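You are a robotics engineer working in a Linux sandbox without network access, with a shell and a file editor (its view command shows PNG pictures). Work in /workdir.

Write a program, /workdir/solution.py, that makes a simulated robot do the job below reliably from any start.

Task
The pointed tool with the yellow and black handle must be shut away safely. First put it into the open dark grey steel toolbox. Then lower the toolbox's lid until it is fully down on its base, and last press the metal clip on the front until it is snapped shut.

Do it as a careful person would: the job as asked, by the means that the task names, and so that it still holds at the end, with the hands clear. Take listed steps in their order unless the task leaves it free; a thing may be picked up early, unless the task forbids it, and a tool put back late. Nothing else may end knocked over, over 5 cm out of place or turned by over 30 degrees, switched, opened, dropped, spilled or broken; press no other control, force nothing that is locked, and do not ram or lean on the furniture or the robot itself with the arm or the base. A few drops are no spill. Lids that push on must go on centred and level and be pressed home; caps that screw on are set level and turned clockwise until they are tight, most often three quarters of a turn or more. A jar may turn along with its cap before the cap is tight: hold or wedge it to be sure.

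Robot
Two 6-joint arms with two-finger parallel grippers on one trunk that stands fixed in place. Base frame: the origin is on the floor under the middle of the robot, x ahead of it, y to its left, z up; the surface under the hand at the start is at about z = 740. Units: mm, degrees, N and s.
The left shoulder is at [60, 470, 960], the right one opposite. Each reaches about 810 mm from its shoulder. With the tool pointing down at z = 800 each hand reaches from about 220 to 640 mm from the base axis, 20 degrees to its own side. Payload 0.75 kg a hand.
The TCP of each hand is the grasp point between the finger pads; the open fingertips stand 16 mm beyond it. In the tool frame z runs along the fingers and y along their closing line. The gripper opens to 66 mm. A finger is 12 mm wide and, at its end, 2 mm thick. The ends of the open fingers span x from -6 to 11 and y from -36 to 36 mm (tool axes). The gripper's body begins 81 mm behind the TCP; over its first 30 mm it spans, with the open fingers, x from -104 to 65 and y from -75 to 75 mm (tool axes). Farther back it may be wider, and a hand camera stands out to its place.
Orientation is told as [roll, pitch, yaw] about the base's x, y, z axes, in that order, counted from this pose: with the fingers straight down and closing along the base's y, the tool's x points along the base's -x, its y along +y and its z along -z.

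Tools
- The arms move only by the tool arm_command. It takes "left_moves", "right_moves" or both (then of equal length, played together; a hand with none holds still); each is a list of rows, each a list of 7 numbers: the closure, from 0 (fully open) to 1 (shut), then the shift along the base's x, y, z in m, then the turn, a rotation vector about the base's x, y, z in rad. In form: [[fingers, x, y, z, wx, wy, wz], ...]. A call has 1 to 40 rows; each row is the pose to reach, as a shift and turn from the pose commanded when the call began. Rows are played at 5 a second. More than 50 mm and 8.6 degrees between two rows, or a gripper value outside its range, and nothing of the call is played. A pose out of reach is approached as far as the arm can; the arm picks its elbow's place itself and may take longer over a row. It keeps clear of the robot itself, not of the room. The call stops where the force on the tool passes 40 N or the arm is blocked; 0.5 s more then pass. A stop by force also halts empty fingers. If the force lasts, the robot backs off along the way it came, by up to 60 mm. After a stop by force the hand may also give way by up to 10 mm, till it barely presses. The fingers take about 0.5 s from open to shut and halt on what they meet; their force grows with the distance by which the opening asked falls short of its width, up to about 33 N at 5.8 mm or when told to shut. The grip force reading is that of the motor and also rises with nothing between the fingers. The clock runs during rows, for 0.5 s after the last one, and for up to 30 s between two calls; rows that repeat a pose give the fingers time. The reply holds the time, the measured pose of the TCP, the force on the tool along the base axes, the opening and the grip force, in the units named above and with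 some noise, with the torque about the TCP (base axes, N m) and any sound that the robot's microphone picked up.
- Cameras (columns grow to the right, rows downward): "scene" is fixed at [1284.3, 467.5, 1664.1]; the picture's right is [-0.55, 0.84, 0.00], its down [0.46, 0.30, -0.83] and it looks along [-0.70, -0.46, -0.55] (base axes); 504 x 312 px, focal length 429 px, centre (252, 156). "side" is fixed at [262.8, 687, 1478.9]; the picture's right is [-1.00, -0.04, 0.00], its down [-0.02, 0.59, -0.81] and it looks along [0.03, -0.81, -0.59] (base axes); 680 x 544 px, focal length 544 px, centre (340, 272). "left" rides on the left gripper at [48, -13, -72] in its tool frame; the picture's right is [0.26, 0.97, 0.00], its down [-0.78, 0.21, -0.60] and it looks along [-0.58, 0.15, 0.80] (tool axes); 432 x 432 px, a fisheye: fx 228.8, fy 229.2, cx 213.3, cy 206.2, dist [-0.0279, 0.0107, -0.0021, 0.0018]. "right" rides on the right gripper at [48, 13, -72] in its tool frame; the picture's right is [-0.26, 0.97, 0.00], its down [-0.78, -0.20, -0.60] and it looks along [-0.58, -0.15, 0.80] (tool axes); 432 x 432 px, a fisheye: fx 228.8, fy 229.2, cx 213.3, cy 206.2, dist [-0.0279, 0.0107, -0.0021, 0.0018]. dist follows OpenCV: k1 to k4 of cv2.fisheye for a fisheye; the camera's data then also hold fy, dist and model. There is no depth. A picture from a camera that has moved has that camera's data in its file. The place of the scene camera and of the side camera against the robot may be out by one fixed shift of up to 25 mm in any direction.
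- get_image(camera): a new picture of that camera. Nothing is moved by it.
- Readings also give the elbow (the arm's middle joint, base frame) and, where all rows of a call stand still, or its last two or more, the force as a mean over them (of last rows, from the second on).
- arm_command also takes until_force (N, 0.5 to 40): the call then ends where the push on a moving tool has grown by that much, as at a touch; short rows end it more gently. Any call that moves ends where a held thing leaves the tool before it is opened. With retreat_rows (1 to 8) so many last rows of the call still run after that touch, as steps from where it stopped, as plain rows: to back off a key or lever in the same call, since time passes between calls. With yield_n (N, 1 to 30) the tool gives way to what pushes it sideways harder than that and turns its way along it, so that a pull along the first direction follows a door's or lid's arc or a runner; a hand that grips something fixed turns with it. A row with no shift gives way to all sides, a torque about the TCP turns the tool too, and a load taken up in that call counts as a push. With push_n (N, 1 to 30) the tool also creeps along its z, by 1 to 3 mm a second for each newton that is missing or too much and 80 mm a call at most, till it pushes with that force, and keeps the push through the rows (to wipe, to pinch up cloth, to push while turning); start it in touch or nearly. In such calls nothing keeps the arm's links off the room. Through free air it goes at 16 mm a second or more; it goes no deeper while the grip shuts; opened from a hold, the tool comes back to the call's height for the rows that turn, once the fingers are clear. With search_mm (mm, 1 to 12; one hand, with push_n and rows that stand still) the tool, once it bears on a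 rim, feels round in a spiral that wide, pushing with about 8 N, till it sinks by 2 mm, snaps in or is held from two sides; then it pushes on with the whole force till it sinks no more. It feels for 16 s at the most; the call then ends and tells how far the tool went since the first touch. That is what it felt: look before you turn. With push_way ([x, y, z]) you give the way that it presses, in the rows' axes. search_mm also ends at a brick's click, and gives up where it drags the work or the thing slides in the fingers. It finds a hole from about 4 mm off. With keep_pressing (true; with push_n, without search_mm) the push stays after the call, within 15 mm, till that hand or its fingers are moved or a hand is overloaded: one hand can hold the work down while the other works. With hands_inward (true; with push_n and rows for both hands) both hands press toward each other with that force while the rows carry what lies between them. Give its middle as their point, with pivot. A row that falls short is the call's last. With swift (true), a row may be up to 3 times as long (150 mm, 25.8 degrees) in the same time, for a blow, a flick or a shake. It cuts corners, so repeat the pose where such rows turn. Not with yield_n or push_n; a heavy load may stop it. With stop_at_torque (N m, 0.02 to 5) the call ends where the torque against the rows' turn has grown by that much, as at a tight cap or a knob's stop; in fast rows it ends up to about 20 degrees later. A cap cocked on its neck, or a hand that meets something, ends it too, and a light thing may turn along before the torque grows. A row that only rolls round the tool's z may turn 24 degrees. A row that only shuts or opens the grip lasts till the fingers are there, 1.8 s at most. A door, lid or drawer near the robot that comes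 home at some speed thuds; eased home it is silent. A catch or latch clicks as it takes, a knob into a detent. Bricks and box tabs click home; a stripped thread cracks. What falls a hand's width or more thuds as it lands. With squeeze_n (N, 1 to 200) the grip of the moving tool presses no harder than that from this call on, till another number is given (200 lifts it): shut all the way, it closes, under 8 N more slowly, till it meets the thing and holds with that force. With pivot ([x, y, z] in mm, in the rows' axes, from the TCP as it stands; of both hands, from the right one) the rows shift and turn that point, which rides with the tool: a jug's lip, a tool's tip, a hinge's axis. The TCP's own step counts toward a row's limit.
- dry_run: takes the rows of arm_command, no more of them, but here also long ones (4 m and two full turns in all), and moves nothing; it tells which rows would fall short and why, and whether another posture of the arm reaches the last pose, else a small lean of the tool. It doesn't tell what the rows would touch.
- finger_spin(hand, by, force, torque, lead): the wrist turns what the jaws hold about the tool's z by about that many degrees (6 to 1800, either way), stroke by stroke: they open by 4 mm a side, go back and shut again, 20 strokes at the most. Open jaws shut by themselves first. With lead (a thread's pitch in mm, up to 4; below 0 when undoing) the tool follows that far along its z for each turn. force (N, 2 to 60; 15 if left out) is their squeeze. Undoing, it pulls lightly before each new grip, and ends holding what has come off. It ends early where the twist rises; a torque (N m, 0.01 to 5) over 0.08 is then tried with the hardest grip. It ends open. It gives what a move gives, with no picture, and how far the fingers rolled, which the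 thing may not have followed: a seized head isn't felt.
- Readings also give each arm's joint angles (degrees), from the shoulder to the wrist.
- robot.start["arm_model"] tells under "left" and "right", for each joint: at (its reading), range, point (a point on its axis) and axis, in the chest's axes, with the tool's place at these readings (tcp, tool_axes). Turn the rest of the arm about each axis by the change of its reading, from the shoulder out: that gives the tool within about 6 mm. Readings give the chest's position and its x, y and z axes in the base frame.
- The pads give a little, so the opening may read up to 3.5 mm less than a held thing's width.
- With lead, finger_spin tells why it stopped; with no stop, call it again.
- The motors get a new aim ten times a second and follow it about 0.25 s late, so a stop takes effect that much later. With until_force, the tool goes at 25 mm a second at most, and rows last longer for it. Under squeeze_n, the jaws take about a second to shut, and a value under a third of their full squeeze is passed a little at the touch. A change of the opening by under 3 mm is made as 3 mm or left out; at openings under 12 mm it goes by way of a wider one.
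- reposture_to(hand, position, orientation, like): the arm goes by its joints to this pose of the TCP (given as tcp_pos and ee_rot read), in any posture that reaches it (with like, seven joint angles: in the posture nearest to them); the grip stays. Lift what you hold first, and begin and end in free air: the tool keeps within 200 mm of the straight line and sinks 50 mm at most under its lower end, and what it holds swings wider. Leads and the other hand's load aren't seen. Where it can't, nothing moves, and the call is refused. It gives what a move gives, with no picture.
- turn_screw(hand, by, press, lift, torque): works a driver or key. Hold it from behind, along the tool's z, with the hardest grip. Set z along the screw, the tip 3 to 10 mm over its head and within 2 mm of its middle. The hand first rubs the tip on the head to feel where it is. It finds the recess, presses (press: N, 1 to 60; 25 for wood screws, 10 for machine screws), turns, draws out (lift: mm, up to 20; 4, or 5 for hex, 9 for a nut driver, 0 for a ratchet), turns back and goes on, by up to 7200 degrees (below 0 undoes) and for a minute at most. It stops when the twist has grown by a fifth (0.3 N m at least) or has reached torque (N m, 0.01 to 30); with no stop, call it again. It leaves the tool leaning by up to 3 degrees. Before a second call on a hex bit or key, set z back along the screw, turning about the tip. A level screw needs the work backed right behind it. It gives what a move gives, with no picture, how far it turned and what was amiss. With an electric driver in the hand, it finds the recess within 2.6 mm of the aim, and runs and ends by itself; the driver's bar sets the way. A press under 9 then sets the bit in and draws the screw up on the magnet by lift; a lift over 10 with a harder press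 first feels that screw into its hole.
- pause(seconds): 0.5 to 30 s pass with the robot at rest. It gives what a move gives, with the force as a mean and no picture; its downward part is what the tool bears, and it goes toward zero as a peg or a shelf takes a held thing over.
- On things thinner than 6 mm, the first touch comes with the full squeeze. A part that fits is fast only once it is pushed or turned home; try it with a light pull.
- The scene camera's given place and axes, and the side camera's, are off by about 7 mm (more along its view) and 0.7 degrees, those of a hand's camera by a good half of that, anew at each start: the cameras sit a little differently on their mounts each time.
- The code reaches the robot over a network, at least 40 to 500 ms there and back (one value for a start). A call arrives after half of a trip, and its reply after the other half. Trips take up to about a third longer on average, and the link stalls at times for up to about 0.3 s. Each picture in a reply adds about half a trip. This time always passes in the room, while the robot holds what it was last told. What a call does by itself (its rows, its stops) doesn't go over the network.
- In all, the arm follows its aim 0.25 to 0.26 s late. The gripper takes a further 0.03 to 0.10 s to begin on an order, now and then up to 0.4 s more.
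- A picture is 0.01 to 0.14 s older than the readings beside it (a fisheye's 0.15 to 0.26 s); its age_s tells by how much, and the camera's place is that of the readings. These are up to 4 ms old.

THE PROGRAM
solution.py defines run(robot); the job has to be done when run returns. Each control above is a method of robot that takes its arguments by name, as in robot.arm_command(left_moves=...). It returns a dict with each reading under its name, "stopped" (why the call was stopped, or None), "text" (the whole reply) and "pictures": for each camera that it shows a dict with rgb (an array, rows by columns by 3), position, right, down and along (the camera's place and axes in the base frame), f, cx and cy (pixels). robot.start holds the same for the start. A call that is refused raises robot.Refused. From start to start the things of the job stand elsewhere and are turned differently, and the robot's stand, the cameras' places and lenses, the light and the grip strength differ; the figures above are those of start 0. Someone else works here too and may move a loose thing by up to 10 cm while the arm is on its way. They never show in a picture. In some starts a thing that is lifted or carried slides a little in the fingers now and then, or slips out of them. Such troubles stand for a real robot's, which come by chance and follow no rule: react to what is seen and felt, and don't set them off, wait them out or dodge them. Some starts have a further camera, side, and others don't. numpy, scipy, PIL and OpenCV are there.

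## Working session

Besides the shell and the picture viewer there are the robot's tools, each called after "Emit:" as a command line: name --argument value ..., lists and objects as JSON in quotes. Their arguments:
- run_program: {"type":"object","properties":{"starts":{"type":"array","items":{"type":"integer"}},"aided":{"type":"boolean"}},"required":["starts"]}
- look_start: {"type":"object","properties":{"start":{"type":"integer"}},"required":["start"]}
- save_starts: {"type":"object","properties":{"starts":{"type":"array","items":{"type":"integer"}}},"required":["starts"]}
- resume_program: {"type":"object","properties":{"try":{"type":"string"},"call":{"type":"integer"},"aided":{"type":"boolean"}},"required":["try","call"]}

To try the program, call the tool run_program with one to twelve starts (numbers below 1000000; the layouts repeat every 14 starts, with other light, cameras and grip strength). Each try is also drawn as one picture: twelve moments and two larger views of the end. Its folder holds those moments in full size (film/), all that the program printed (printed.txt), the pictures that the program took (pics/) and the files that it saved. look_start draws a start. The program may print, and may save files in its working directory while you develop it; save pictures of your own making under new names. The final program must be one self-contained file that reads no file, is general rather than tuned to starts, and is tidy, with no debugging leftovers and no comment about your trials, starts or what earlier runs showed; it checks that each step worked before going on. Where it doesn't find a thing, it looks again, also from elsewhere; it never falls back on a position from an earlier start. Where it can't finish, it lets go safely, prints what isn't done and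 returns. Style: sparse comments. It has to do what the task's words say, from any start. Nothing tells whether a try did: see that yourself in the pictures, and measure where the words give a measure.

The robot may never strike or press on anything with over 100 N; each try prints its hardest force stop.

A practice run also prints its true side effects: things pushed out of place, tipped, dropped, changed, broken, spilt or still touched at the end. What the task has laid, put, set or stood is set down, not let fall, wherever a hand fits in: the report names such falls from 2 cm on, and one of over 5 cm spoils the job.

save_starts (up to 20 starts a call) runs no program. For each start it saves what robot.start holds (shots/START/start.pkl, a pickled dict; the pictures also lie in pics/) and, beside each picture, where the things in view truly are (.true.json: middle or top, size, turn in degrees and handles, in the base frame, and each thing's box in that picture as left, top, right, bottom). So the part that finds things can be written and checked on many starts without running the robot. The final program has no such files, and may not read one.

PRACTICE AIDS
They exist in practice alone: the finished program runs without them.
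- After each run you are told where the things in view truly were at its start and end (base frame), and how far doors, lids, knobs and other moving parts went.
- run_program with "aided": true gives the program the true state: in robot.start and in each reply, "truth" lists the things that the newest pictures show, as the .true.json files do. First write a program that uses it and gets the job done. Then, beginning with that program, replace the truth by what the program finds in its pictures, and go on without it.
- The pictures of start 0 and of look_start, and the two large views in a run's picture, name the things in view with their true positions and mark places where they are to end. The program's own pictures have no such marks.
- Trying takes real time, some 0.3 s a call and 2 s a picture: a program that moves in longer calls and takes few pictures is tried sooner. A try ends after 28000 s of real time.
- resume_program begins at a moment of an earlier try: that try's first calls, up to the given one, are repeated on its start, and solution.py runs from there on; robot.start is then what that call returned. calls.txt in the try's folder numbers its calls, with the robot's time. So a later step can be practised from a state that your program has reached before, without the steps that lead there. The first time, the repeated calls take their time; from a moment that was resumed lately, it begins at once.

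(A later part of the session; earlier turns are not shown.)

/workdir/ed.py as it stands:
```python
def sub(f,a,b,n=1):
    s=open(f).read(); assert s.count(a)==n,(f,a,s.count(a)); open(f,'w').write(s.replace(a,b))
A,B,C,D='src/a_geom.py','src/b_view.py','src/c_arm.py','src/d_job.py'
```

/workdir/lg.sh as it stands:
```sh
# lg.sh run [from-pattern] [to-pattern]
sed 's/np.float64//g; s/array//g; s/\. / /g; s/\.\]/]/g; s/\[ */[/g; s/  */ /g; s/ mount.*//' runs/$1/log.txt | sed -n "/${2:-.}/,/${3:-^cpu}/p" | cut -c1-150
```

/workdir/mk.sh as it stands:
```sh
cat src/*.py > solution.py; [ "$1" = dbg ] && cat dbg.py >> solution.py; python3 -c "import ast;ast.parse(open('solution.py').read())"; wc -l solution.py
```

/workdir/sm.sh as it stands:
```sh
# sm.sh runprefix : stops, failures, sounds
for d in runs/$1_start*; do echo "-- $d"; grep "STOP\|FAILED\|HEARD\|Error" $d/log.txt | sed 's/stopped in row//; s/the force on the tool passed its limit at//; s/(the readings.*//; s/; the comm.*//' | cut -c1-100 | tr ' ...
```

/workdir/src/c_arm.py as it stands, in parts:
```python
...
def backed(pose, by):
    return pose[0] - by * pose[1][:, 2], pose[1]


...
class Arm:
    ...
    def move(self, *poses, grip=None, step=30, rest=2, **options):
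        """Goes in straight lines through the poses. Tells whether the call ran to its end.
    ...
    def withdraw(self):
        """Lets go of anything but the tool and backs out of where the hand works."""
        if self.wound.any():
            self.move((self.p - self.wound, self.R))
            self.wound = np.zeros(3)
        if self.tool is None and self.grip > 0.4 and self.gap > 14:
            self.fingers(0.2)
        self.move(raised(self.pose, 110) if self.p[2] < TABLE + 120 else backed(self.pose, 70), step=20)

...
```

```bash
cd /workdir && python3 - <<'E'
from ed import *
sub(C,"self.move((self.p - self.wound, self.R))","self.move((self.p - 0.7 * self.wound, self.R))")
sub(C,"else backed(self.pose, 70), step=20)","else backed(self.pose, 80), step=20)")
E
sh mk.sh dbg
```

```text
1378 solution.py
```

Emit:
run_program --starts '[22,23,25,26,27,29]'

```text
start 22: the program ran to its end; ended at 308 s after 132 calls; force stops 0; side effects: none; picture: runs/016_start22/film.png
truly, at the start (base frame, mm): punch-down tool middle [412.0, 256.0, 752.0], turned 8.0 degrees; steel toolbox middle [483.0, -40.0, 807.0], turned -125.0 degrees; steel toolbox lid middle [613.0, -131.0, 970.0], turned to 105.0 degrees (shut 0.0, open 105.0); toolbox latch middle [319.0, -5.0, 809.0], turned to 70.0 degrees (shut 0.0, open 70.0); wire nut middle [354.0, -162.0, 755.0], turned -119.0 degrees; wire nut middle [373.0, -134.0, 755.0], turned -124.0 degrees; pull grip box middle [426.0, -92.0, 764.0], turned -127.0 degrees; screwdriver middle [390.0, -44.0, 756.0], turned -126.0 degrees
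truly, at the end (base frame, mm): punch-down tool middle [468.0, -139.0, 756.0], turned 51.0 degrees; steel toolbox middle [483.0, -40.0, 807.0], turned -125.0 degrees; steel toolbox lid middle [482.0, -40.0, 904.0], turned to -0.0 degrees (shut 0.0, open 105.0); toolbox latch middle [351.0, -27.0, 846.0], turned to 0.0 degrees (shut 0.0, open 70.0); wire nut middle [354.0, -162.0, 755.0], turned -119.0 degrees; white test lead middle [551.0, 424.0, 743.0]; keystone jack middle [566.0, -370.0, 755.0], turned -98.0 degrees; keystone jack middle [567.0, -401.0, 755.0], turned -107.0 degrees; keystone jack middle [571.0, -437.0, 755.0], turned -114.0 degrees; wire nut middle [372.0, -133.0, 755.0], turned -124.0 degrees; white lead second plug middle [532.0, 573.0, 746.0], turned 0.0 degrees; white lead first plug middle [572.0, 548.0, 746.0], turned 0.0 degrees; keystone jack middle [616.0, -404.0, 755.0], turned -97.0 degrees; jacks bin middle [615.0, -410.0, 762.0], turned -90.0 degrees; keystone jack middle [618.0, -372.0, 755.0], turned -108.0 degrees; keystone jack middle [620.0, -441.0, 755.0], turned -65.0 degrees
truly, parts that move: steel toolbox lid turns from 0 (shut) to 105 (open) degrees: 105 at the start, -0 to 105 on the way, -0 at the end; toolbox latch turns from 0 (shut) to 70 (open) degrees: 70 at the start, -0 to 70 on the way, 0 at the end; insert press power switch turns from -24 (shut) to 24 (open) degrees: -24 at the start, -24 to -24 on the way, -24 at the end; insert press handle slides from 0 (shut) to 62 (open) mm: -0 at the start, -0 to -0 on the way, -0 at the end; cell tester test button slides from 0 (shut) to 3 (open) mm: -0 at the start, -0 to -0 on the way, -0 at the end

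start 23: the program ran to its end; ended at 403 s after 151 calls; force stops 1, the hardest at 48 N; side effects: none; picture: runs/016_start23/film.png
truly, at the start (base frame, mm): punch-down tool middle [413.0, 198.0, 752.0], turned 121.0 degrees; steel toolbox middle [483.0, -140.0, 807.0], turned -125.0 degrees; steel toolbox lid middle [613.0, -231.0, 970.0], turned to 105.0 degrees (shut 0.0, open 105.0); toolbox latch middle [319.0, -105.0, 809.0], turned to 70.0 degrees (shut 0.0, open 70.0); wire nut middle [373.0, -234.0, 755.0], turned -124.0 degrees; wire nut middle [354.0, -262.0, 755.0], turned -119.0 degrees; pull grip box middle [426.0, -192.0, 764.0], turned -127.0 degrees; screwdriver middle [390.0, -144.0, 756.0], turned -126.0 degrees; white lead second plug middle [532.0, 473.0, 746.0], turned 0.0 degrees; white lead first plug middle [572.0, 448.0, 746.0], turned 0.0 degrees; green lead second plug middle [602.0, 473.0, 746.0], turned 0.0 degrees; white test lead middle [551.0, 324.0, 743.0]; wall plate middle [506.0, -132.0, 747.0], turned -123.0 degrees; cable stub middle [590.0, 582.0, 746.0], turned -85.0 degrees
truly, at the end (base frame, mm): steel toolbox middle [468.0, -145.0, 807.0], turned -129.0 degrees; steel toolbox lid middle [468.0, -145.0, 904.0], turned to -0.0 degrees (shut 0.0, open 105.0); toolbox latch middle [337.0, -123.0, 846.0], turned to 0.0 degrees (shut 0.0, open 70.0); white lead second plug middle [532.0, 473.0, 746.0], turned 0.0 degrees; keystone jack middle [566.0, -470.0, 755.0], turned -98.0 degrees; white test lead middle [551.0, 324.0, 743.0]; keystone jack middle [567.0, -501.0, 755.0], turned -107.0 degrees; white lead first plug middle [572.0, 448.0, 746.0], turned 0.0 degrees; keystone jack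 middle [571.0, -537.0, 755.0], turned -114.0 degrees; keystone jack middle [618.0, -472.0, 755.0], turned -108.0 degrees; green lead second plug middle [602.0, 473.0, 746.0], turned 0.0 degrees
truly, parts that move: steel toolbox lid turns from 0 (shut) to 105 (open) degrees: 105 at the start, -0 to 105 on the way, -0 at the end; toolbox latch turns from 0 (shut) to 70 (open) degrees: 70 at the start, -0 to 70 on the way, 0 at the end; white lead second plug latch tab turns from 0 (shut) to 7 (open) degrees: -0 at the start, -0 to -0 on the way, -0 at the end; white lead first plug latch tab turns from 0 (shut) to 7 (open) degrees: -0 at the start, -0 to -0 on the way, -0 at the end; insert press handle slides from 0 (shut) to 62 (open) mm: -0 at the start, -0 to -0 on the way, -0 at the end; cable tester test button slides from 0 (shut) to 3 (open) mm: -0 at the start, -0 to -0 on the way, -0 at the end; cell tester test button slides from 0 (shut) to 3 (open) mm: -0 at the start, -0 to -0 on the way, -0 at the end; insert press power switch turns from -24 (shut) to 24 (open) degrees: -24 at the start, -24 to -24 on the way, -24 at the end

start 25: the program ran to its end; ended at 276 s after 115 calls; force stops 1, the hardest at 40 N; side effects: none; picture: runs/016_start25/film.png
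truly, at the start (base frame, mm): punch-down tool middle [469.0, 219.0, 752.0], turned 3.0 degrees; steel toolbox middle [533.0, -90.0, 807.0], turned -125.0 degrees; steel toolbox lid middle [663.0, -181.0, 970.0], turned to 105.0 degrees (shut 0.0, open 105.0); toolbox latch middle [369.0, -55.0, 809.0], turned to 70.0 degrees (shut 0.0, open 70.0); wire nut middle [404.0, -212.0, 755.0], turned -119.0 degrees; wire nut middle [423.0, -184.0, 755.0], turned -124.0 degrees; screwdriver middle [440.0, -94.0, 756.0], turned -126.0 degrees; pull grip box middle [476.0, -142.0, 764.0], turned -127.0 degrees
truly, at the end (base frame, mm): punch-down tool middle [509.0, -171.0, 756.0], turned 56.0 degrees; steel toolbox middle [536.0, -91.0, 807.0], turned -126.0 degrees; steel toolbox lid middle [536.0, -91.0, 904.0], turned to -0.0 degrees (shut 0.0, open 105.0); toolbox latch middle [404.0, -77.0, 846.0], turned to 0.0 degrees (shut 0.0, open 70.0); pull grip box middle [477.0, -142.0, 764.0], turned -127.0 degrees; keystone jack middle [616.0, -420.0, 755.0], turned -98.0 degrees; white test lead middle [601.0, 374.0, 743.0]; keystone jack middle [617.0, -451.0, 755.0], turned -107.0 degrees; white lead second plug middle [582.0, 523.0, 746.0], turned 0.0 degrees
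truly, parts that move: steel toolbox lid turns from 0 (shut) to 105 (open) degrees: 105 at the start, -0 to 105 on the way, -0 at the end; toolbox latch turns from 0 (shut) to 70 (open) degrees: 70 at the start, -0 to 70 on the way, 0 at the end; insert press power switch turns from -24 (shut) to 24 (open) degrees: -24 at the start, -24 to -24 on the way, -24 at the end; insert press handle slides from 0 (shut) to 62 (open) mm: -0 at the start, -0 to -0 on the way, -0 at the end; cell tester test button slides from 0 (shut) to 3 (open) mm: -0 at the start, -0 to -0 on the way, -0 at the end

start 26: the program ran to its end; ended at 300 s after 122 calls; force stops 1, the hardest at 40 N; side effects: none; picture: runs/016_start26/film.png
truly, at the start (base frame, mm): punch-down tool middle [447.0, 160.0, 752.0], turned -158.0 degrees; steel toolbox middle [533.0, -140.0, 807.0], turned -125.0 degrees; steel toolbox lid middle [663.0, -231.0, 970.0], turned to 105.0 degrees (shut 0.0, open 105.0); toolbox latch middle [369.0, -105.0, 809.0], turned to 70.0 degrees (shut 0.0, open 70.0); wire nut middle [404.0, -262.0, 755.0], turned -119.0 degrees; wire nut middle [423.0, -234.0, 755.0], turned -124.0 degrees; pull grip box middle [476.0, -192.0, 764.0], turned -127.0 degrees; screwdriver middle [440.0, -144.0, 756.0], turned -126.0 degrees
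truly, at the end (base frame, mm): punch-down tool middle [525.0, -236.0, 756.0], turned 54.0 degrees; steel toolbox middle [537.0, -143.0, 807.0], turned -125.0 degrees; steel toolbox lid middle [537.0, -143.0, 904.0], turned to -0.0 degrees (shut 0.0, open 105.0); toolbox latch middle [405.0, -129.0, 846.0], turned to 0.0 degrees (shut 0.0, open 70.0); pull grip box middle [480.0, -195.0, 764.0], turned -128.0 degrees; keystone jack middle [616.0, -470.0, 755.0], turned -98.0 degrees
truly, parts that move: steel toolbox lid turns from 0 (shut) to 105 (open) degrees: 105 at the start, -0 to 105 on the way, -0 at the end; toolbox latch turns from 0 (shut) to 70 (open) degrees: 70 at the start, 0 to 70 on the way, 0 at the end; insert press power switch turns from -24 (shut) to 24 (open) degrees: -24 at the start, -24 to -24 on the way, -24 at the end; insert press handle slides from 0 (shut) to 62 (open) mm: -0 at the start, -0 to -0 on the way, -0 at the end; cell tester test button slides from 0 (shut) to 3 (open) mm: -0 at the start, -0 to -0 on the way, -0 at the end

start 27: the program ran to its end; ended at 291 s after 116 calls; force stops 0; side effects: none; picture: runs/016_start27/film.png
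truly, at the start (base frame, mm): punch-down tool middle [421.0, 246.0, 752.0], turned 106.0 degrees; steel toolbox middle [446.0, -102.0, 807.0], turned -108.0 degrees; steel toolbox lid middle [597.0, -152.0, 970.0], turned to 105.0 degrees (shut 0.0, open 105.0); toolbox latch middle [279.0, -116.0, 809.0], turned to 70.0 degrees (shut 0.0, open 70.0); pull grip box middle [407.0, -169.0, 764.0], turned -110.0 degrees; wire nut middle [368.0, -224.0, 755.0], turned -107.0 degrees; wire nut middle [358.0, -256.0, 755.0], turned -102.0 degrees; screwdriver middle [358.0, -133.0, 756.0], turned -109.0 degrees; outlet box middle [478.0, -5.0, 778.0], turned -108.0 degrees; cable tie roll middle [489.0, 67.0, 753.0], turned -109.0 degrees; wall plate middle [466.0, -87.0, 747.0], turned -106.0 degrees
truly, at the end (base frame, mm): steel toolbox middle [446.0, -103.0, 807.0], turned -108.0 degrees; steel toolbox lid middle [446.0, -103.0, 904.0], turned to -0.0 degrees (shut 0.0, open 105.0); toolbox latch middle [316.0, -129.0, 846.0], turned to 0.0 degrees (shut 0.0, open 70.0); keystone jack middle [566.0, -420.0, 755.0], turned -98.0 degrees; keystone jack middle [567.0, -451.0, 755.0], turned -107.0 degrees; white test lead middle [551.0, 374.0, 743.0]; white lead second plug middle [532.0, 523.0, 746.0], turned 0.0 degrees; keystone jack middle [571.0, -487.0, 755.0], turned -114.0 degrees; white lead first plug middle [572.0, 498.0, 746.0], turned 0.0 degrees; keystone jack middle [618.0, -422.0, 755.0], turned -108.0 degrees; keystone jack middle [616.0, -455.0, 755.0], turned -97.0 degrees; jacks bin middle [615.0, -460.0, 762.0], turned -90.0 degrees
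truly, parts that move: steel toolbox lid turns from 0 (shut) to 105 (open) degrees: 105 at the start, -0 to 105 on the way, -0 at the end; toolbox latch turns from 0 (shut) to 70 (open) degrees: 70 at the start, -0 to 70 on the way, 0 at the end; insert press power switch turns from -24 (shut) to 24 (open) degrees: -24 at the start, -24 to -24 on the way, -24 at the end; insert press handle slides from 0 (shut) to 62 (open) mm: -0 at the start, -0 to -0 on the way, -0 at the end; cell tester test button slides from 0 (shut) to 3 (open) mm: -0 at the start, -0 to -0 on the way, -0 at the end

start 29: the program ran to its end; ended at 307 s after 138 calls; force stops 1, the hardest at 40 N; side effects: none; picture: runs/016_start29/film.png
truly, at the start (base frame, mm): punch-down tool middle [409.0, 193.0, 752.0], turned 50.0 degrees; steel toolbox middle [483.0, -140.0, 807.0], turned -125.0 degrees; steel toolbox lid middle [613.0, -231.0, 970.0], turned to 105.0 degrees (shut 0.0, open 105.0); toolbox latch middle [319.0, -105.0, 809.0], turned to 70.0 degrees (shut 0.0, open 70.0); wire nut middle [354.0, -262.0, 755.0], turned -119.0 degrees; wire nut middle [373.0, -234.0, 755.0], turned -124.0 degrees; screwdriver middle [390.0, -144.0, 756.0], turned -126.0 degrees; pull grip box middle [426.0, -192.0, 764.0], turned -127.0 degrees
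truly, at the end (base frame, mm): punch-down tool middle [467.0, -226.0, 755.0], turned 56.0 degrees; steel toolbox middle [487.0, -144.0, 807.0], turned -125.0 degrees; steel toolbox lid middle [487.0, -144.0, 904.0], turned to -0.0 degrees (shut 0.0, open 105.0); toolbox latch middle [355.0, -130.0, 846.0], turned to 0.0 degrees (shut 0.0, open 70.0); wire nut middle [358.0, -265.0, 755.0], turned -119.0 degrees; wire nut middle [377.0, -237.0, 755.0], turned -124.0 degrees; pull grip box middle [430.0, -196.0, 764.0], turned -127.0 degrees; white lead second plug middle [532.0, 473.0, 746.0], turned 0.0 degrees; keystone jack middle [566.0, -470.0, 755.0], turned -98.0 degrees; keystone jack middle [567.0, -501.0, 755.0], turned -107.0 degrees; white test lead middle [551.0, 324.0, 743.0]; white lead first plug middle [572.0, 448.0, 746.0], turned 0.0 degrees; keystone jack middle [571.0, -537.0, 755.0], turned -114.0 degrees; screwdriver middle [394.0, -147.0, 756.0], turned -126.0 degrees; keystone jack middle [618.0, -472.0, 755.0], turned -108.0 degrees; green lead second plug middle [602.0, 473.0, 746.0], turned 0.0 degrees
truly, parts that move: steel toolbox lid turns from 0 (shut) to 105 (open) degrees: 105 at the start, -0 to 105 on the way, -0 at the end; toolbox latch turns from 0 (shut) to 70 (open) degrees: 70 at the start, 0 to 70 on the way, 0 at the end; insert press power switch turns from -24 (shut) to 24 (open) degrees: -24 at the start, -24 to -24 on the way, -24 at the end; insert press handle slides from 0 (shut) to 62 (open) mm: -0 at the start, -0 to -0 on the way, -0 at the end; cell tester test button slides from 0 (shut) to 3 (open) mm: -0 at the start, -0 to -0 on the way, -0 at the end
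```

```bash
cd /workdir; sh sm.sh 016; sh lg.sh 016_start23 "== stow_tool" "== snap" | grep -v SEARCH | sed 's/ oF.*st/ st/' | cut -c1-120
```

```text
-- runs/016_start22
!!!! FAILED ('the tool has gone from under the hand',); HEARD 122 heard: click;
-- runs/016_start23
 STOP 68 10 (right hand): 48 N ; HEARD 71 heard: thud;!!!! FAILED ('the clip has not been turned up',); HEARD 141 heard: click;
-- runs/016_start25
 STOP 82 22 (left hand): the held thing left the tool; STOP 107 3 (left hand): 40 N ; HEARD 107 heard: click;
-- runs/016_start26
 STOP 114 3 (left hand): 40 N ; HEARD 114 heard: click;
-- runs/016_start27
 HEARD 106 heard: click;
-- runs/016_start29
 STOP 18 9 (left hand): the held thing left the tool;!!!! FAILED ('the tool slipped out of the fingers',); STOP 130 3 (left hand): 40 N ; HEARD 130 heard: click;
== stow_tool None
 56 l t147 p[310 397 1066] err[1 -3 6] gap66 F[11 5 7] st404 q[16 -18 108 0 92 14]
 57 r t152 p[434 -422 1139] err[-1 -0 8] gap66 F[-0 0 6] st469 q[-12 -5 90 39 87 -59]
 BOX 59 right [477 -139 730] yaw -34.8 tilt [3.3 -3.6 1.7] [(105, 0.45)]
 60 r t160 p[500 -438 1107] err[-0 1 -2] gap66 F[-16 -7 -11] st514 q[-12 11 75 38 91 -57]
 BOX 61 right [478 -141 730] yaw -34.8 tilt [3.4 -3.7 1.3] [(105, 0.43)]
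 62 r t163 p[501 -439 1110] err[-1 1 1] gap66 F[-18 -6 -10] st518 q[-12 12 74 38 92 -58]
 63 r t166 p[512 -406 1051] err[1 -3 3] gap66 F[2 -0 6] st488 q[-7 12 84 38 79 -61]
 64 r t171 p[400 -318 1033] err[5 4 -6] gap66 F[9 15 2] st393 q[36 -9 110 -27 63 -14]
 65 r t174 p[331 -274 992] err[-1 2 12] gap66 F[6 6 6] st352 q[65 1 120 -56 81 29]
 66 r t177 p[309 -253 943] err[-2 6 15] gap67 F[-2 6 23] st344 q[74 17 122 -64 89 50]
 BOX 67 right [483 -143 692] yaw -34.8 tilt [-6.2 0.4 -5.5] [(5, 0.41), (8, 0.42), (11, 0.42), (14, 0.43)]
 STOP 68 stopped in row 10 (right hand): the force on the tool passed its limit at 48 N (the readings are from after the
 68 r t182 p[304 -248 926] err[-2 7 48] gap67 F[-2 -3 2] st332 q[76 20 125 -68 88 59]
 69 r t185 p[304 -248 926] err[0 0 0] gap66 F[-4 -3 8] st333 q[76 21 125 -68 88 60]
 70 r t190 p[271 -227 922] err[11 -2 2] gap65 F[18 -11 9] st350 q[82 24 121 -62 93 60]
 HEARD 71 heard: thud
 71 r t192 p[239 -205 953] err[-8 -0 -13] gap66 F[4 -2 -9] st370 q[88 21 116 -59 99 54]
 72 r t196 p[423 -243 980] err[-1 3 -2] gap66 F[7 17 4] st487 q[32 16 84 1 82 -22]
 BOX 74 right [470 -146 721] yaw -34.8 tilt [-2 1.1 3.7] [(0, 0.28), (105, 0.23)]
== lower_lid None
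 75 r t207 p[312 -397 1067] err[0 3 7] gap66 F[6 9 4] st402 q[17 -19 108 -1 90 16]
 76 l t212 p[276 -69 881] err[-4 4 -3] gap66 F[-7 5 3] st515 q[70 36 75 -8 48 36]
 78 l t221 p[253 -44 876] err[3 -1 -8] gap66 F[7 -4 0] st483 q[71 30 85 -6 42 32]
 BOX 79 left [456 -139 737] yaw -39.1 tilt [0.9 5.3 4.5] [(0, 0.49)]
 LATCH 70.0
 80 l t224 p[265 -59 852] err[-2 2 6] gap66 F[-9 7 3] st481 q[71 34 86 -11 34 36]
 81 l t225 p[264 -61 845] err[-1 0 -2] gap66 F[-14 8 4] st482 q[71 35 86 -11 33 36]
 82 l t227 p[270 -77 816] err[-2 -3 0] gap66 F[-15 9 4] st496 q[71 40 81 -11 32 36]
 83 l t232 p[274 -77 815] err[0 0 0] gap32 F[-5 5 4] st497 q[71 41 81 -11 32 36]
 84 l t237 p[297 -98 839] err[-18 -2 -30] gap33 F[-22 9 -0] st503 q[71 41 79 -24 27 52]
 85 l t240 p[307 -106 850] err[0 0 0] gap66 F[-3 0 -4] st506 q[70 41 78 -27 26 50]
 86 l t242 p[285 -77 906] err[8 -2 2] gap66 F[16 -9 -4] st478 q[72 29 87 -28 28 50]
== swing_clip None
 87 r t246 p[377 -235 1015] err[0 -4 2] gap66 F[-4 -16 -5] st470 q[36 7 90 1 83 -0]
 BOX 89 right [438 -127 721] yaw -39.1 tilt [-2 1.1 3.7] [(0, 0.27)]
 90 r t256 p[380 -230 1061] err[0 2 -2] gap66 F[-4 -16 -10] st500 q[37 8 80 0 92 0]
 BOX 92 right [481 -150 743] yaw -39.1 tilt [1.3 -0.9 3.2] [(0, 0.34)]
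 93 r t265 p[421 -252 967] err[-2 1 4] gap0 F[0 3 6] st469 q[31 14 90 -0 76 -0]
 94 r t268 p[423 -254 951] err[1 1 1] gap0 F[2 6 14] st463 q[31 15 92 0 74 -0]
 95 r t269 p[423 -254 951] err[0 0 6] gap0 F[3 7 21] st462 q[31 15 92 0 73 -0]
 96 r t271 p[423 -254 951] err[-0 -0 3] gap0 F[1 5 25] st460 q[31 14 92 0 72 -0]
 97 r t272 p[420 -245 952] err[16 -3 0] gap0 F[11 -2 22] st460 q[32 14 92 -1 72 3]
 98 r t274 p[420 -244 952] err[-1 1 4] gap0 F[13 6 28] st460 q[33 14 92 -1 72 3]
== hold_lid None
 99 l t278 p[255 -58 924] err[-1 2 15] gap66 F[-11 12 1] st441 q[79 24 98 -65 31 84]
 100 l t280 p[255 -60 908] err[-0 -1 -0] gap66 F[-10 10 3] st444 q[79 26 97 -66 31 85]
 BOX 102 left [451 -146 738] yaw -39.1 tilt [-0.6 5 6.1] [(0, 0.49)]
 LATCH 42.0
!!!! FAILED ('the clip has not been turned up',)
 103 l t288 p[212 -24 950] err[5 0 -11] gap66 F[11 -9 -4] st415 q[84 16 105 -61 37 83]
 104 r t289 p[420 -244 951] err[-11 2 -1] gap0 F[-4 -21 16] st460 q[32 14 93 -0 71 2]
 105 r t292 p[414 -246 996] err[-2 -3 -35] gap0 F[0 -0 -9] st488 q[32 14 84 0 85 2]
 106 l t296 p[308 398 1072] err[-1 -2 12] gap66 F[-3 -3 -9] st403 q[16 -19 108 0 91 17]
 107 r t301 p[286 -76 928] err[1 -4 13] gap66 F[7 -18 -2] st514 q[72 31 75 -27 90 117]
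 108 r t302 p[288 -68 919] err[-3 4 4] gap66 F[-3 5 6] st512 q[71 31 76 -26 86 118]
 BOX 110 right [467 -131 746] yaw -39.1 tilt [0.2 6 1.2] [(0, 0.47)]
 LATCH 42.0
 111 r t310 p[284 -67 890] err[1 1 4] gap66 F[-1 4 5] st493 q[74 32 82 -32 79 125]
 112 r t311 p[282 -68 884] err[0 0 -2] gap66 F[0 -4 4] st492 q[74 33 83 -32 79 126]
 113 r t313 p[295 -76 858] err[-4 1 1] gap66 F[-2 3 6] st483 q[73 34 85 -34 74 127]
 114 r t315 p[298 -80 854] err[1 -1 -3] gap66 F[-4 6 4] st481 q[72 34 86 -34 73 127]
 115 r t320 p[302 -77 855] err[0 0 0] gap33 F[2 2 0] st481 q[72 35 86 -35 72 127]
 116 r t324 p[318 -97 871] err[-6 -2 -8] gap28 F[-6 14 -6] st479 q[71 34 87 -39 77 127]
 117 r t326 p[320 -103 870] err[0 0 0] gap66 F[-5 12 -3] st478 q[71 34 87 -39 78 127]
 118 r t328 p[288 -78 913] err[5 1 -9] gap66 F[3 -2 -9] st505 q[75 34 78 -37 89 124]
== swing_clip None
 119 r t333 p[410 -229 1044] err[-3 6 7] gap66 F[5 22 7] st521 q[34 15 73 2 95 2]
 BOX 121 right [477 -154 740] yaw -39.1 tilt [1.8 -0.6 2.2] [(0, 0.48)]
 122 r t341 p[414 -259 960] err[-3 -3 1] gap0 F[6 18 3] st459 q[31 13 93 0 75 -0]
 123 r t343 p[419 -258 958] err[1 1 11] gap0 F[1 6 6] st457 q[31 12 93 0 73 -0]
 124 r t345 p[419 -258 954] err[-0 -0 2] gap0 F[2 4 6] st454 q[31 13 94 0 72 -0]
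 125 r t347 p[419 -258 951] err[0 -0 4] gap0 F[4 10 17] st452 q[30 12 95 0 71 -0]
 126 r t348 p[419 -258 951] err[0 0 5] gap0 F[1 6 21] st450 q[30 12 95 0 70 -0]
 127 r t350 p[419 -258 951] err[0 0 3] gap0 F[2 3 25] st449 q[30 12 95 0 70 -0]
 128 r t351 p[419 -258 951] err[0 0 2] gap0 F[1 3 27] st449 q[30 12 96 0 70 -0]
 129 r t353 p[417 -251 952] err[17 -3 1] gap0 F[11 -3 23] st449 q[32 12 96 -2 69 3]
 130 r t354 p[417 -249 952] err[-1 1 3] gap0 F[13 5 32] st448 q[32 12 96 -2 68 3]
== hold_lid None
 131 l t359 p[249 -63 905] err[-4 1 -5] gap66 F[-12 8 2] st449 q[80 27 96 -61 32 80]
 BOX 133 left [459 -158 741] yaw -39.1 tilt [-2.4 2.9 5.2] [(0, 0.52)]
 LATCH 16.0
 134 l t367 p[280 -98 886] err[-1 0 -3] gap9 F[-11 8 2] st492 q[77 36 83 -51 33 67]
 135 l t369 p[280 -98 886] err[-1 0 -4] gap9 F[-10 8 0] st492 q[77 36 82 -50 33 67]
 136 l t370 p[281 -98 889] err[0 1 -0] gap9 F[-12 10 -1] st494 q[77 36 82 -50 34 67]
 137 l t373 p[302 -116 893] err[0 -0 3] gap9 F[-12 9 3] st515 q[75 39 75 -45 34 60]
 138 l t374 p[308 -116 893] err[1 -0 3] gap9 F[-6 2 4] st515 q[74 40 75 -46 34 60]
 139 l t376 p[309 -117 890] err[-2 -0 -2] gap10 F[-23 14 3] st517 q[74 40 74 -45 34 60]
 140 l t377 p[309 -118 890] err[-1 -0 0] gap10 F[-27 16 4] st518 q[74 40 74 -44 34 59]
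 HEARD 141 heard: click
 141 l t379 p[312 -119 890] err[-4 -9 -0] gap9 F[-32 12 7] st520 q[74 41 73 -43 34 57]
 142 l t380 p[312 -119 890] err[4 7 -0] gap9 F[-26 14 6] st520 q[74 41 73 -43 34 58]
 143 l t382 p[278 -84 930] err[8 3 -17] gap9 F[15 -11 -5] st488 q[77 30 84 -45 37 61]
 144 l t384 p[258 -77 916] err[-3 2 1] gap9 F[13 -11 -4] st474 q[79 29 88 -50 35 68]
 145 l t386 p[258 -77 915] err[0 0 0] gap66 F[8 -9 -4] st472 q[79 29 89 -51 35 69]
 BOX 146 left [453 -155 739] yaw -39.1 tilt [-0.5 5.2 4.1] [(0, 0.53)]
 LATCH 2.0
== snap_clip None
```

```bash
cd /workdir && ls && cat src/d_job.py
```

```text
core.py
dbg.py
dev.py
e1.py
e2.py
e3.py
e4.py
ed.py
fake.py
lg.sh
lib.py
mk.sh
mont.py
pics
plot.py
pm.py
res.py
runs
shots
sm.sh
solution.py
src
start0
t1.py
t10.py
t11.py
t12.py
t13.py
t14.py
t15.py
t16.py
t17.py
t18.py
t19.py
t2.py
t20.py
t21.py
t3.py
t4.py
t5.py
t6.py
t7.py
t8.py
t9.py
tab.py
v
x.py


# ---------------------------------------------------------------- the job

MEETING = np.array([390.0, 90.0, 985.0])
LID_GRIP = -195.0
LATCH_UP = 12.0
LIGHT_PUSH = dict(push_n=4, push_way=[0, 0, -1])


def clear_of_rim(pose):
    return backed(raised(pose, 80), 85)


def dipped(dip):
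    """Fingers toward the box's back and so many degrees down, closing along its length."""
    return frame([np.cos(rad(dip)), 0, -np.sin(rad(dip))], -UP)


def lid_pose(angle, lean, short=0, up=24):
    """Open fingers around the lid's front edge, in the box frame."""
    out = np.interp(angle, [60, LID_OPEN], [186, 194]) + short
    lean = rad(np.interp(angle, [20, 45, LID_OPEN], [0, 5, lean]))
    dip = rad(angle + np.interp(angle, [0, 45], [10, 0]))
    z = np.array([np.cos(lean) * np.cos(dip), np.sin(lean), -np.cos(lean) * np.sin(dip)])
    return on_lid(out, LID_GRIP, up, angle), frame(z, -LEFT)


def rim_pose(depth, height):
    """The lower fingertip so far behind the box's front and so high over its rim, in the box frame."""
    R = lid_pose(0, 0)[1]
    tip = np.array([depth - HALF_X, LID_GRIP, RIM + height])
    return tip - 16 * R[:, 2] + 33 * R[:, 1] * np.sign(R[2, 1]), R


def pinch_pose(angle, steep, lean):
    """Fingers at both edges of the clip, in the box frame."""
    dip = np.interp(angle, [LATCH_UP, LATCH_OPEN], [54, steep])
    return on_latch(76, 0, 8, angle), rot(AHEAD * rad(lean)) @ dipped(dip)


def press_pose(front, dip, swing):
    """The fingertips so far in front of the shut clip's upper end, in the box frame."""
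    R = rot(UP * rad(swing)) @ dipped(dip)
    return on_latch(78, 0, 15 + front, 0) - 16 * R[:, 2], R


class Job:
    def __init__(self, robot):
        self.robot = robot
        self.arms = self.left, self.right = Arm(robot, "left"), Arm(robot, "right")
        self.left.other, self.right.other = self.right, self.left
        self.fixed = [name for name in robot.start["pictures"] if name not in ("left", "right")]
        self.watched = None  # a fixed camera's name and the box as it shows there
        self.room = None
        self.picked_at = None
        self.tried = []
        self.shove = 36

    def fixed_view(self, name):
        return View(self.robot.get_image(camera=name)["pictures"][name])

    @staticmethod
    def park(arm):
        arm.travel((np.array([310.0, 400.0 * arm.side, 1060.0]), DOWN), within=40, grip=0.0)

    # ---- the box

    def find_box(self):
        views = {name: self.fixed_view(name) for name in self.fixed}
        for shift in (100, 100, None):
            score, box, name = max(((*search_box(view), name) for name, view in views.items()), key=lambda f: f[0])
            if score > 0.25:
                break
            if shift is None:
                raise Failed("the open toolbox is nowhere to be seen")
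            for arm in self.arms:
                arm.move((arm.p + shift * arm.side * LEFT, arm.R))
            views = {**{name: self.fixed_view(name) for name in self.fixed}, **{a.name: a.look() for a in self.arms}}
        self.watched = (name, box) if name in self.fixed else None
        for arm in self.arms:
            arm.box = Toolbox([*box.origin[:2], TABLE], box.yaw)
        for arm in self.arms:
            arm.sight_box(20)

    def follow_box(self):
        """Tells whether the box has been moved, and if so moves both arms' boxes along."""
        if self.watched is None:
            return False
        name, was = self.watched
        was.lid, was.latch = self.right.box.lid, self.right.box.latch
        view = self.fixed_view(name)
        stayed = fit_box(view, was, was.origin + UP * RIM, np.r_[5, 5, 5, rad([0.8] * 3)], 0)[1]
        score, now = search_box(view, was.lid, was.latch)
        if score < max(stayed + 0.06, 0.25):
            return False
        self.watched = name, now
        for arm in self.arms:
            arm.box = arm.box.moved((now.origin - was.origin) * [1, 1, 0], now.yaw - was.yaw)
        return True

    def face_box(self, arm, pose_of, lids=None, grip=None):
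        """Goes to a pose near the box and measures the box from there, from farther back if need be."""
        for back in (0, 50, 110):
            arm.travel(backed(pose_of(), back), grip=grip)
            if self.follow_box():
                arm.travel(backed(pose_of(), back))
            view, fits = arm.sight_box(12 + back / 5, lids)
            if fits:
                return view
        raise Failed("the toolbox does not show where it should")

    def look_inside(self, y=-120, lids=None):
        arm = self.right
        return self.face_box(arm, lambda: arm.pointing_at(arm.box.world([10, y, 0]), 290, -arm.box.R[:, 1]), lids, 0.0)

    def note_latch(self, angle):
        for arm in self.arms:
            arm.box.latch = angle

    # ---- the tool

    def viewpoints(self):
        for name in self.fixed:
            yield self.fixed_view(name)
        for arm, x, y in ((self.left, 400, 230), (self.left, 330, 60), (self.right, 280, -180), (self.left, 480, 420),
                          (self.right, 340, -400)):
            try:
                arm.travel(arm.pointing_at(np.array([x, y, TABLE]), 300), within=40, grip=0.0)
            except Failed:
                continue
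            yield arm.look()

    @staticmethod
    def plan_grasp(arm, middle, axis):
        axis = unit(axis * [1, 1, 0])
        solids = [PLATFORM, *arm.box.obstacles()]
        points = skin(52)
        body = points[points[:, 2] < -40]
        options = []
        for side, roll, pitch in itertools.product((1, -1), (0, -8, 8, -16, 16, -25, 25), range(-40, 41, 10)):
            R = rot(axis * rad(roll)) @ astride(side * axis, -UP) @ rot(LEFT * rad(pitch))
            p = middle + 19 * side * axis + (tip_depth(R, 40) - 9.5) * R[:, 2] / R[2, 2]
            room = min(clearance(points @ R.T + p, solids), (body @ R[2]).min() + 19)
            turn = norm(rotvec(R @ arm.R.T))
            if room > 0:
                cost = (roll / 7) ** 2 + (pitch / 14) ** 2 + over(30, room, 6) + 0.6 * turn - side * arm.side
                pose = p, arm.tilt.T @ R
                options.append((cost, [pose, backed(pose, 130)], pose))
        return arm.easiest(options)

    def hover(self, middle, axis):
        """Brings the better hand over the tool. Gives that arm and the tool as its camera shows it, or None."""
        for _ in range(3):
            plans = [(*self.plan_grasp(arm, middle, axis), arm) for arm in self.arms]
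            _, pose, arm = min(plans, key=lambda plan: plan[0] + 2 * (plan[2] is self.left))
            if pose is None:
                return None
            if norm(arm.other.p - middle) < 330:
                self.park(arm.other)
            arm.travel(backed(pose, 130), grip=0.0)
            seen = find_tool(arm.sight_box()[0], lying(TABLE + 12, 14))
            if seen is None:
                return None
            change = norm(seen[0] - middle) + 100 * norm(np.cross(seen[1], axis))
            middle, axis = seen[:2]
            if change < 45:
                return arm, middle, axis
        return None

    def pick(self, arm, middle, axis):
        """Closes in on the tool, looking at each height, and lifts it."""
        for stand_off in (50, 14, 0, 0):
            pose = self.plan_grasp(arm, middle, axis)[1]
            if pose is None:
                raise Failed("the hand finds no room at the tool")
            if stand_off:
                arm.go(backed(pose, stand_off), within=3, grip=0.2, step=15)
            elif arm.force[2] < 11 and arm.p[2] > pose[0][2] + 3:
                arm.move(pose, grip=0.4, step=5)
            else:
                break
            view = arm.look()
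            view.turn(arm.tilt)
            seen = find_tool(view, lying(middle[2], 10))
            if seen is None and stand_off == 50:
                raise Failed("the tool has gone from under the hand")
            if seen is not None:
                if norm(seen[0] - middle) + 100 * norm(np.cross(seen[1], axis)) > 35:
                    raise Failed("the tool has moved under the hand")
                middle, axis = seen[0], seen[1] * np.sign(seen[1] @ axis)
        arm.grasp(middle, arm.tilt.T @ axis)
        self.picked_at = middle, unit(axis * [1, 1, 0])
        arm.move(backed(arm.pose, 40), raised(backed(arm.pose, 40), 60), step=20)
        arm.check_hold()

    def fetch(self):
        for view in self.viewpoints():
            seen = find_tool(view, lying(TABLE + 12, 14))
            found = None if seen is None else self.hover(*seen[:2])
            if found is not None:
                return self.pick(*found)
        raise Failed("the tool is nowhere to be seen within reach")

    def hand_over(self):
        giver, taker = self.left, self.right
        middle, axis = giver.tool
        free_end = axis * np.sign(middle @ axis)
        giver.travel((MEETING, astride(AHEAD, -LEFT) @ astride(free_end, UP).T))
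        giver.check_hold()
        middle, axis = giver.p + giver.R @ giver.tool[0], giver.R @ giver.tool[1]
        taken = (giver.p - middle) @ axis
        offset = np.clip(taken - np.copysign(40, taken), -33, 33)
        for stand_off in (120, 50, 0, 0, 0):
            R = astride(axis * np.sign(axis[0]), -giver.R[:, 2])
            pose = backed((middle + offset * axis, R), stand_off + 7)
            if stand_off == 120:
                taker.travel(pose, grip=0.0)
            else:
                taker.go(pose, within=3, step=20 if stand_off else 10)
            seen = find_tool(taker.look(), near(middle, axis, 10 + stand_off / 6, 8))
            if seen is not None:
                middle, axis = seen[0], seen[1] * np.sign(seen[1] @ axis)
            elif stand_off == 50:
                raise Failed("the right hand does not see the tool in the left")
            if not stand_off and norm((middle + offset * axis - taker.p) @ taker.R - [0, 0, 7]) < 6:
                break
        taker.grasp(middle, axis)
        giver.release(0.0)
        giver.move(backed(giver.pose, 110), step=20)
        taker.check_hold()

    def plan_place(self, steady=0.0):
        """Where and how the right hand can lay the tool on the box's floor, in the box frame."""
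        arm = self.right
        middle, axis = arm.tool
        lengths = np.linspace(-45, TIP, 16)
        tool, radii = middle + lengths[:, None] * axis, np.where(lengths < 50, HANDLE_RADIUS, 3)
        hand = skin(38)
        now = arm.box.R.T @ arm.tilt @ arm.R
        shifts = block(np.arange(-60, 81, 5), np.arange(-180, 181, 10), (0,))
        limits = np.array(self.room.shape) - 1

        def floor(points):
            cells = np.clip(((points[..., :2] + [HALF_X, HALF_Y]) / CELL).astype(int), 0, limits)
            return self.room[cells[..., 0], cells[..., 1]]

        def walls(points):
            return ([HALF_X - WALL, HALF_Y - WALL] - np.abs(points[..., :2])).min(-1)

        options = []
        pitches = {0, -7 * round(np.degrees(axis[2]) / 7)}
        for side, yaw, roll, pitch in itertools.product((1, -1), (0, -15, 15), range(-24, 25, 8), pitches):
            R = arm.laying(rot(UP * rad(yaw)) @ LEFT * side, roll, pitch)
            places = shifts + UP * (WALL + max(13 - (R @ middle)[2], tip_depth(R, 36) + 1))
            parts = hand @ R.T
            height = parts[:, 2] + places[0, 2]
            laid, low, inside = (places[:, None] + v for v in (tool @ R.T, parts[height < 55], parts[height < RIM + 15]))
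            to_lid = HALF_X - places[:, 0] - (parts[:, 0] - 0.25 * np.maximum(height - RIM, 0)).max()
            room = np.minimum.reduce([walls(inside).min(1), (walls(laid) - radii).min(1), to_lid])
            cost = (over(22, room, 5) + over(12, (floor(laid) - radii).min(1), 8) + over(14, floor(low).min(1), 4)
                    + (roll / 18) ** 2 + (yaw / 25) ** 2 + (pitch / 12) ** 2 + steady * (1 - now[:, 0] @ R[:, 0])
                    + sum(over(30, norm(places - place, axis=1), 8) for place in self.tried))
            reach = norm(arm.box.world(places - 200 * R[:, 2]) - arm.shoulder, axis=1)
            for i in np.argsort(cost + over(reach, 500, 25))[:6]:
                pose = arm.aim(places[i], R)
                if room[i] > 0:
                    options.append((cost[i], [pose, clear_of_rim(pose)], (places[i], R)))
        return arm.choose(options, "a free place in the toolbox")

    def put_down(self):
        arm = self.right
        place = self.plan_place()
        self.face_box(arm, lambda: clear_of_rim(arm.aim(*place)))
        arm.check_hold()
        place = self.plan_place(steady=2.5)
        if norm(rotvec(arm.aim(*place)[1] @ arm.R.T)) > 0.5:
            self.face_box(arm, lambda: clear_of_rim(arm.aim(*place)))
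        arm.go(clear_of_rim(arm.aim(*place)))
        arm.go(raised(arm.aim(*place), 70), step=15)
        arm.move(raised(arm.aim(*place), 25), step=12)
        self.tried.append(place[0])
        arm.lay(arm.aim(*place))
        arm.move(raised(arm.aim(*place), 90), clear_of_rim(arm.aim(*place)), step=20)

    def tool_is_in(self, view):
        box = self.right.box
        seen = find_tool(view, lying(box.origin[2] + 22, 18))
        if seen is None:
            return False
        ends = box.local([seen[0] - 40 * seen[1], seen[0] + 40 * seen[1]])
        return (np.abs(ends) < [HALF_X, HALF_Y, RIM - 40]).all()

    def stow_tool(self):
        if self.left.tool is None and self.right.tool is None:
            view = self.look_inside()
            if self.tool_is_in(view) or self.picked_at is not None and self.tool_is_in(self.look_inside(20)):
                return
            self.room = floor_room(view, self.right.box)
            self.fetch()
        if self.left.tool is not None:
            self.hand_over()
        self.put_down()
        if not any(self.tool_is_in(self.look_inside(y)) for y in (-120, -60, -170)):
            raise Failed("the tool does not show in the toolbox")

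    # ---- the lid

    def lid_is_down(self):
        self.look_inside(lids=[0, LID_OPEN])
        return self.right.box.lid == 0

    def lower_lid(self):
        arm = self.right
        self.park(self.left)
        if arm.box.lid < LID_OPEN and self.lid_is_down():
            return

        def ready(lean):
            return backed(arm.aim(*lid_pose(LID_OPEN, lean, 10, 20)), 65)

        lean = arm.choose([((a / 35) ** 2, [ready(a)], a) for a in range(25, 81, 5)], "the lid")
        self.face_box(arm, lambda: (ready(lean)[0] + arm.box.R @ [-70, -25, 15], ready(lean)[1]), grip=0.0)
        arm.go(ready(lean), within=3, step=20)
        arm.sight_box(6)
        arm.go(ready(lean), within=3, step=10)
        arm.go(arm.aim(*lid_pose(LID_OPEN, lean)), within=6, step=10)
        # The lid tips over onto the lower finger, which takes it down to the rim and slides out.
        for start, end in ((LID_OPEN, 60), (60, 30), (30, 12)):
            poses = [arm.aim(*lid_pose(a, lean)) for a in np.linspace(start, end, int((start - end) / 2.5) + 2)[1:]]
            if not arm.move(*poses):
                arm.settle(poses[-1], within=10)
        arm.sight_box(lids=[5, 8, 11, 14])
        arm.move(arm.aim(*rim_pose(30, 16)), step=4)
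        arm.move(rest=8, **LIGHT_PUSH)
        out = -arm.box.R[:, 0]
        arm.move((arm.p + 30 * out - 6 * UP, arm.R), (arm.p + 50 * out - 6 * UP, arm.R), step=3, rest=0, **LIGHT_PUSH)
        arm.move((arm.p + 15 * out, arm.R), (arm.p + 30 * out + 45 * UP, arm.R), step=15)
        if not self.lid_is_down():
            raise Failed("the lid is still up")

    # ---- the clip

    @staticmethod
    def plan_pinch(arm):
        solids = [PLATFORM, *arm.box.obstacles()[:3]]
        hand = skin(56)
        options = []
        for stance in itertools.product((60, 68, 76), np.array([0, -10, -20]) * arm.side):
            poses = [arm.aim(*pinch_pose(angle, *stance)) for angle in (LATCH_OPEN, LATCH_UP)]
            room = clearance(hand @ poses[0][1].T + poses[0][0], solids)
            cost = ((stance[0] - 66) / 10) ** 2 + (stance[1] / 10) ** 2 + over(28, room, 6)
            options.append((cost, [*poses, backed(poses[0], 70)], stance))
        return arm.easiest(options)

    def swing_clip(self):
        """Takes the clip by its edges and turns it up to the lid."""
        cost, stance, arm = min(((*self.plan_pinch(arm), arm) for arm in self.arms), key=lambda plan: plan[0])
        if stance is None:
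            raise Failed("the clip is out of reach")

        def pinch(angle):
            return arm.aim(*pinch_pose(angle, *stance))

        if norm(arm.other.p - pinch(LATCH_OPEN)[0]) < 300:
            self.park(arm.other)
        view = self.face_box(arm, lambda: backed(pinch(arm.box.latch), 70), grip=0.0)
        angle = latch_angle(view, arm.box)
        self.note_latch(angle)
        if angle < 2 * LATCH_UP:
            return
        arm.go(backed(pinch(angle), 35), within=3, step=15)
        arm.go(pinch(angle), step=10)
        arm.fingers(1.0, squeeze=10)
        if not 26 < arm.gap < 42:
            raise Failed("the fingers missed the clip")
        arm.move(*map(pinch, np.linspace(angle, LATCH_UP, int((angle - LATCH_UP) / 3) + 2)[1:]))
        arm.fingers(0.0)
        self.note_latch(LATCH_UP)
        arm.move(backed(arm.pose, 70), step=20)

    def hold_lid(self):
        """Presses the lid down and draws it toward the front, so that the box stands against the push on the clip."""
        arm = self.right

        def spot():
            return arm.pointing_at(arm.box.world(on_lid(85, -118, 55, 0)), 16)

        self.face_box(arm, lambda: raised(spot(), 85), grip=0.0)
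        arm.go(raised(spot(), 12), within=5, grip=1.0, step=15)
        arm.move(spot(), step=4)
        if arm.bear_down(25, 25) and arm.lean(arm.p, -17 * arm.box.R[:, 0]):
            arm.bear_down(26, 5)
        if arm.force[2] < 12 or abs(arm.p[2] - spot()[0][2]) > 18:
            raise Failed("the lid is not felt fully down")

    def press_clip(self):
        arm = self.left
        solids = [PLATFORM, *arm.other.solids()]
        options = []
        for stance in itertools.product((45, 52, 60), (15, 0, -15, -30, -45)):
            poses = [arm.aim(*press_pose(front, *stance)) for front in (0, 45)]
            room = min(clearance(skin(10) @ R.T + p, solids) for p, R in poses)
            options.append((((stance[0] - 45) / 10) ** 2 + (stance[1] / 22) ** 2 + over(30, room, 6), poses, stance))
        stance = arm.choose(options, "the clip")

        def press(front):
            return arm.aim(*press_pose(front, *stance))

        self.note_latch(latch_angle(self.face_box(arm, lambda: backed(press(45), 35), grip=0.0), arm.box))
        if arm.box.latch > 2 * LATCH_UP:
            raise Failed("the clip has not been turned up")
        arm.go(press(42), within=3, grip=0.85, step=12)
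        arm.heard = ""
        arm.move(press(14), step=6)
        forward, forces = arm.box.R[:, 0], [3, 10, self.shove]
        for _ in range(15):
            front = (press(0)[0] - arm.p) @ forward
            if not forces or front < -16 or not arm.lean(press(front)[0], forces[0] * forward) or "click" in arm.heard:
                break
            if (arm.p - press(front)[0]) @ forward < 1 or len(forces) == 1:
                forces.pop(0)
        self.shove = min(self.shove + 8, 52)
        arm.withdraw()
        arm.move(backed(press(45), 35), step=15)
        self.note_latch(0)
        arm.fingers(0.0)
        view, fits = arm.sight_box()
        if "click" not in arm.heard or fits and latch_angle(view, arm.box) > LATCH_UP:
            raise Failed("the clip has not snapped shut")

    def snap_clip(self):
        if self.right.box.latch > 2 * LATCH_UP:
            self.swing_clip()
        self.hold_lid()
        self.press_clip()

    # ---- the whole

    def attempt(self, step, tries):
        """Does a step, and after a mishap takes it up again from where things stand."""
        for left in reversed(range(tries)):
            try:
                return step()
            except (Failed, self.robot.Refused):
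                self.withdraw()
                if not left:
                    raise

    def withdraw(self):
        for arm in self.arms:
            with contextlib.suppress(Failed, self.robot.Refused):
                arm.withdraw()

    def set_tool_aside(self, arm):
        options = []
        places = [self.picked_at, (arm.box.world([-175, -170, 12]), arm.box.R[:, 1])]
        for (place, way), side in itertools.product(places, (1, -1)):
            R = arm.laying(side * way)
            pose = place - R @ arm.tool[0], R
            options.append((0, [pose, raised(pose, 120)], pose))
        pose = arm.choose(options, "the table")
        arm.travel(raised(pose, 120))
        arm.go(raised(pose, 25), step=15)
        arm.lay(pose)
        arm.withdraw()

    def stand_back(self):
        for arm in self.arms:
            with contextlib.suppress(Failed, self.robot.Refused):
                if arm.tool is not None:
                    self.set_tool_aside(arm)
                if arm.box is not None:
                    self.park(arm)


def run(robot):
    job = Job(robot)
    steps = [("find the toolbox", job.find_box, 1), ("put the tool into the toolbox", job.stow_tool, 8),
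             ("lower the lid", job.lower_lid, 3), ("press the clip shut", job.snap_clip, 4)]
    try:
        while steps:
            job.attempt(*steps[0][1:])
            steps.pop(0)
        job.withdraw()
    except (Failed, robot.Refused) as trouble:
        print(f"Not done: {', '.join(step[0] for step in steps)} ({trouble})")
    job.stand_back()
```

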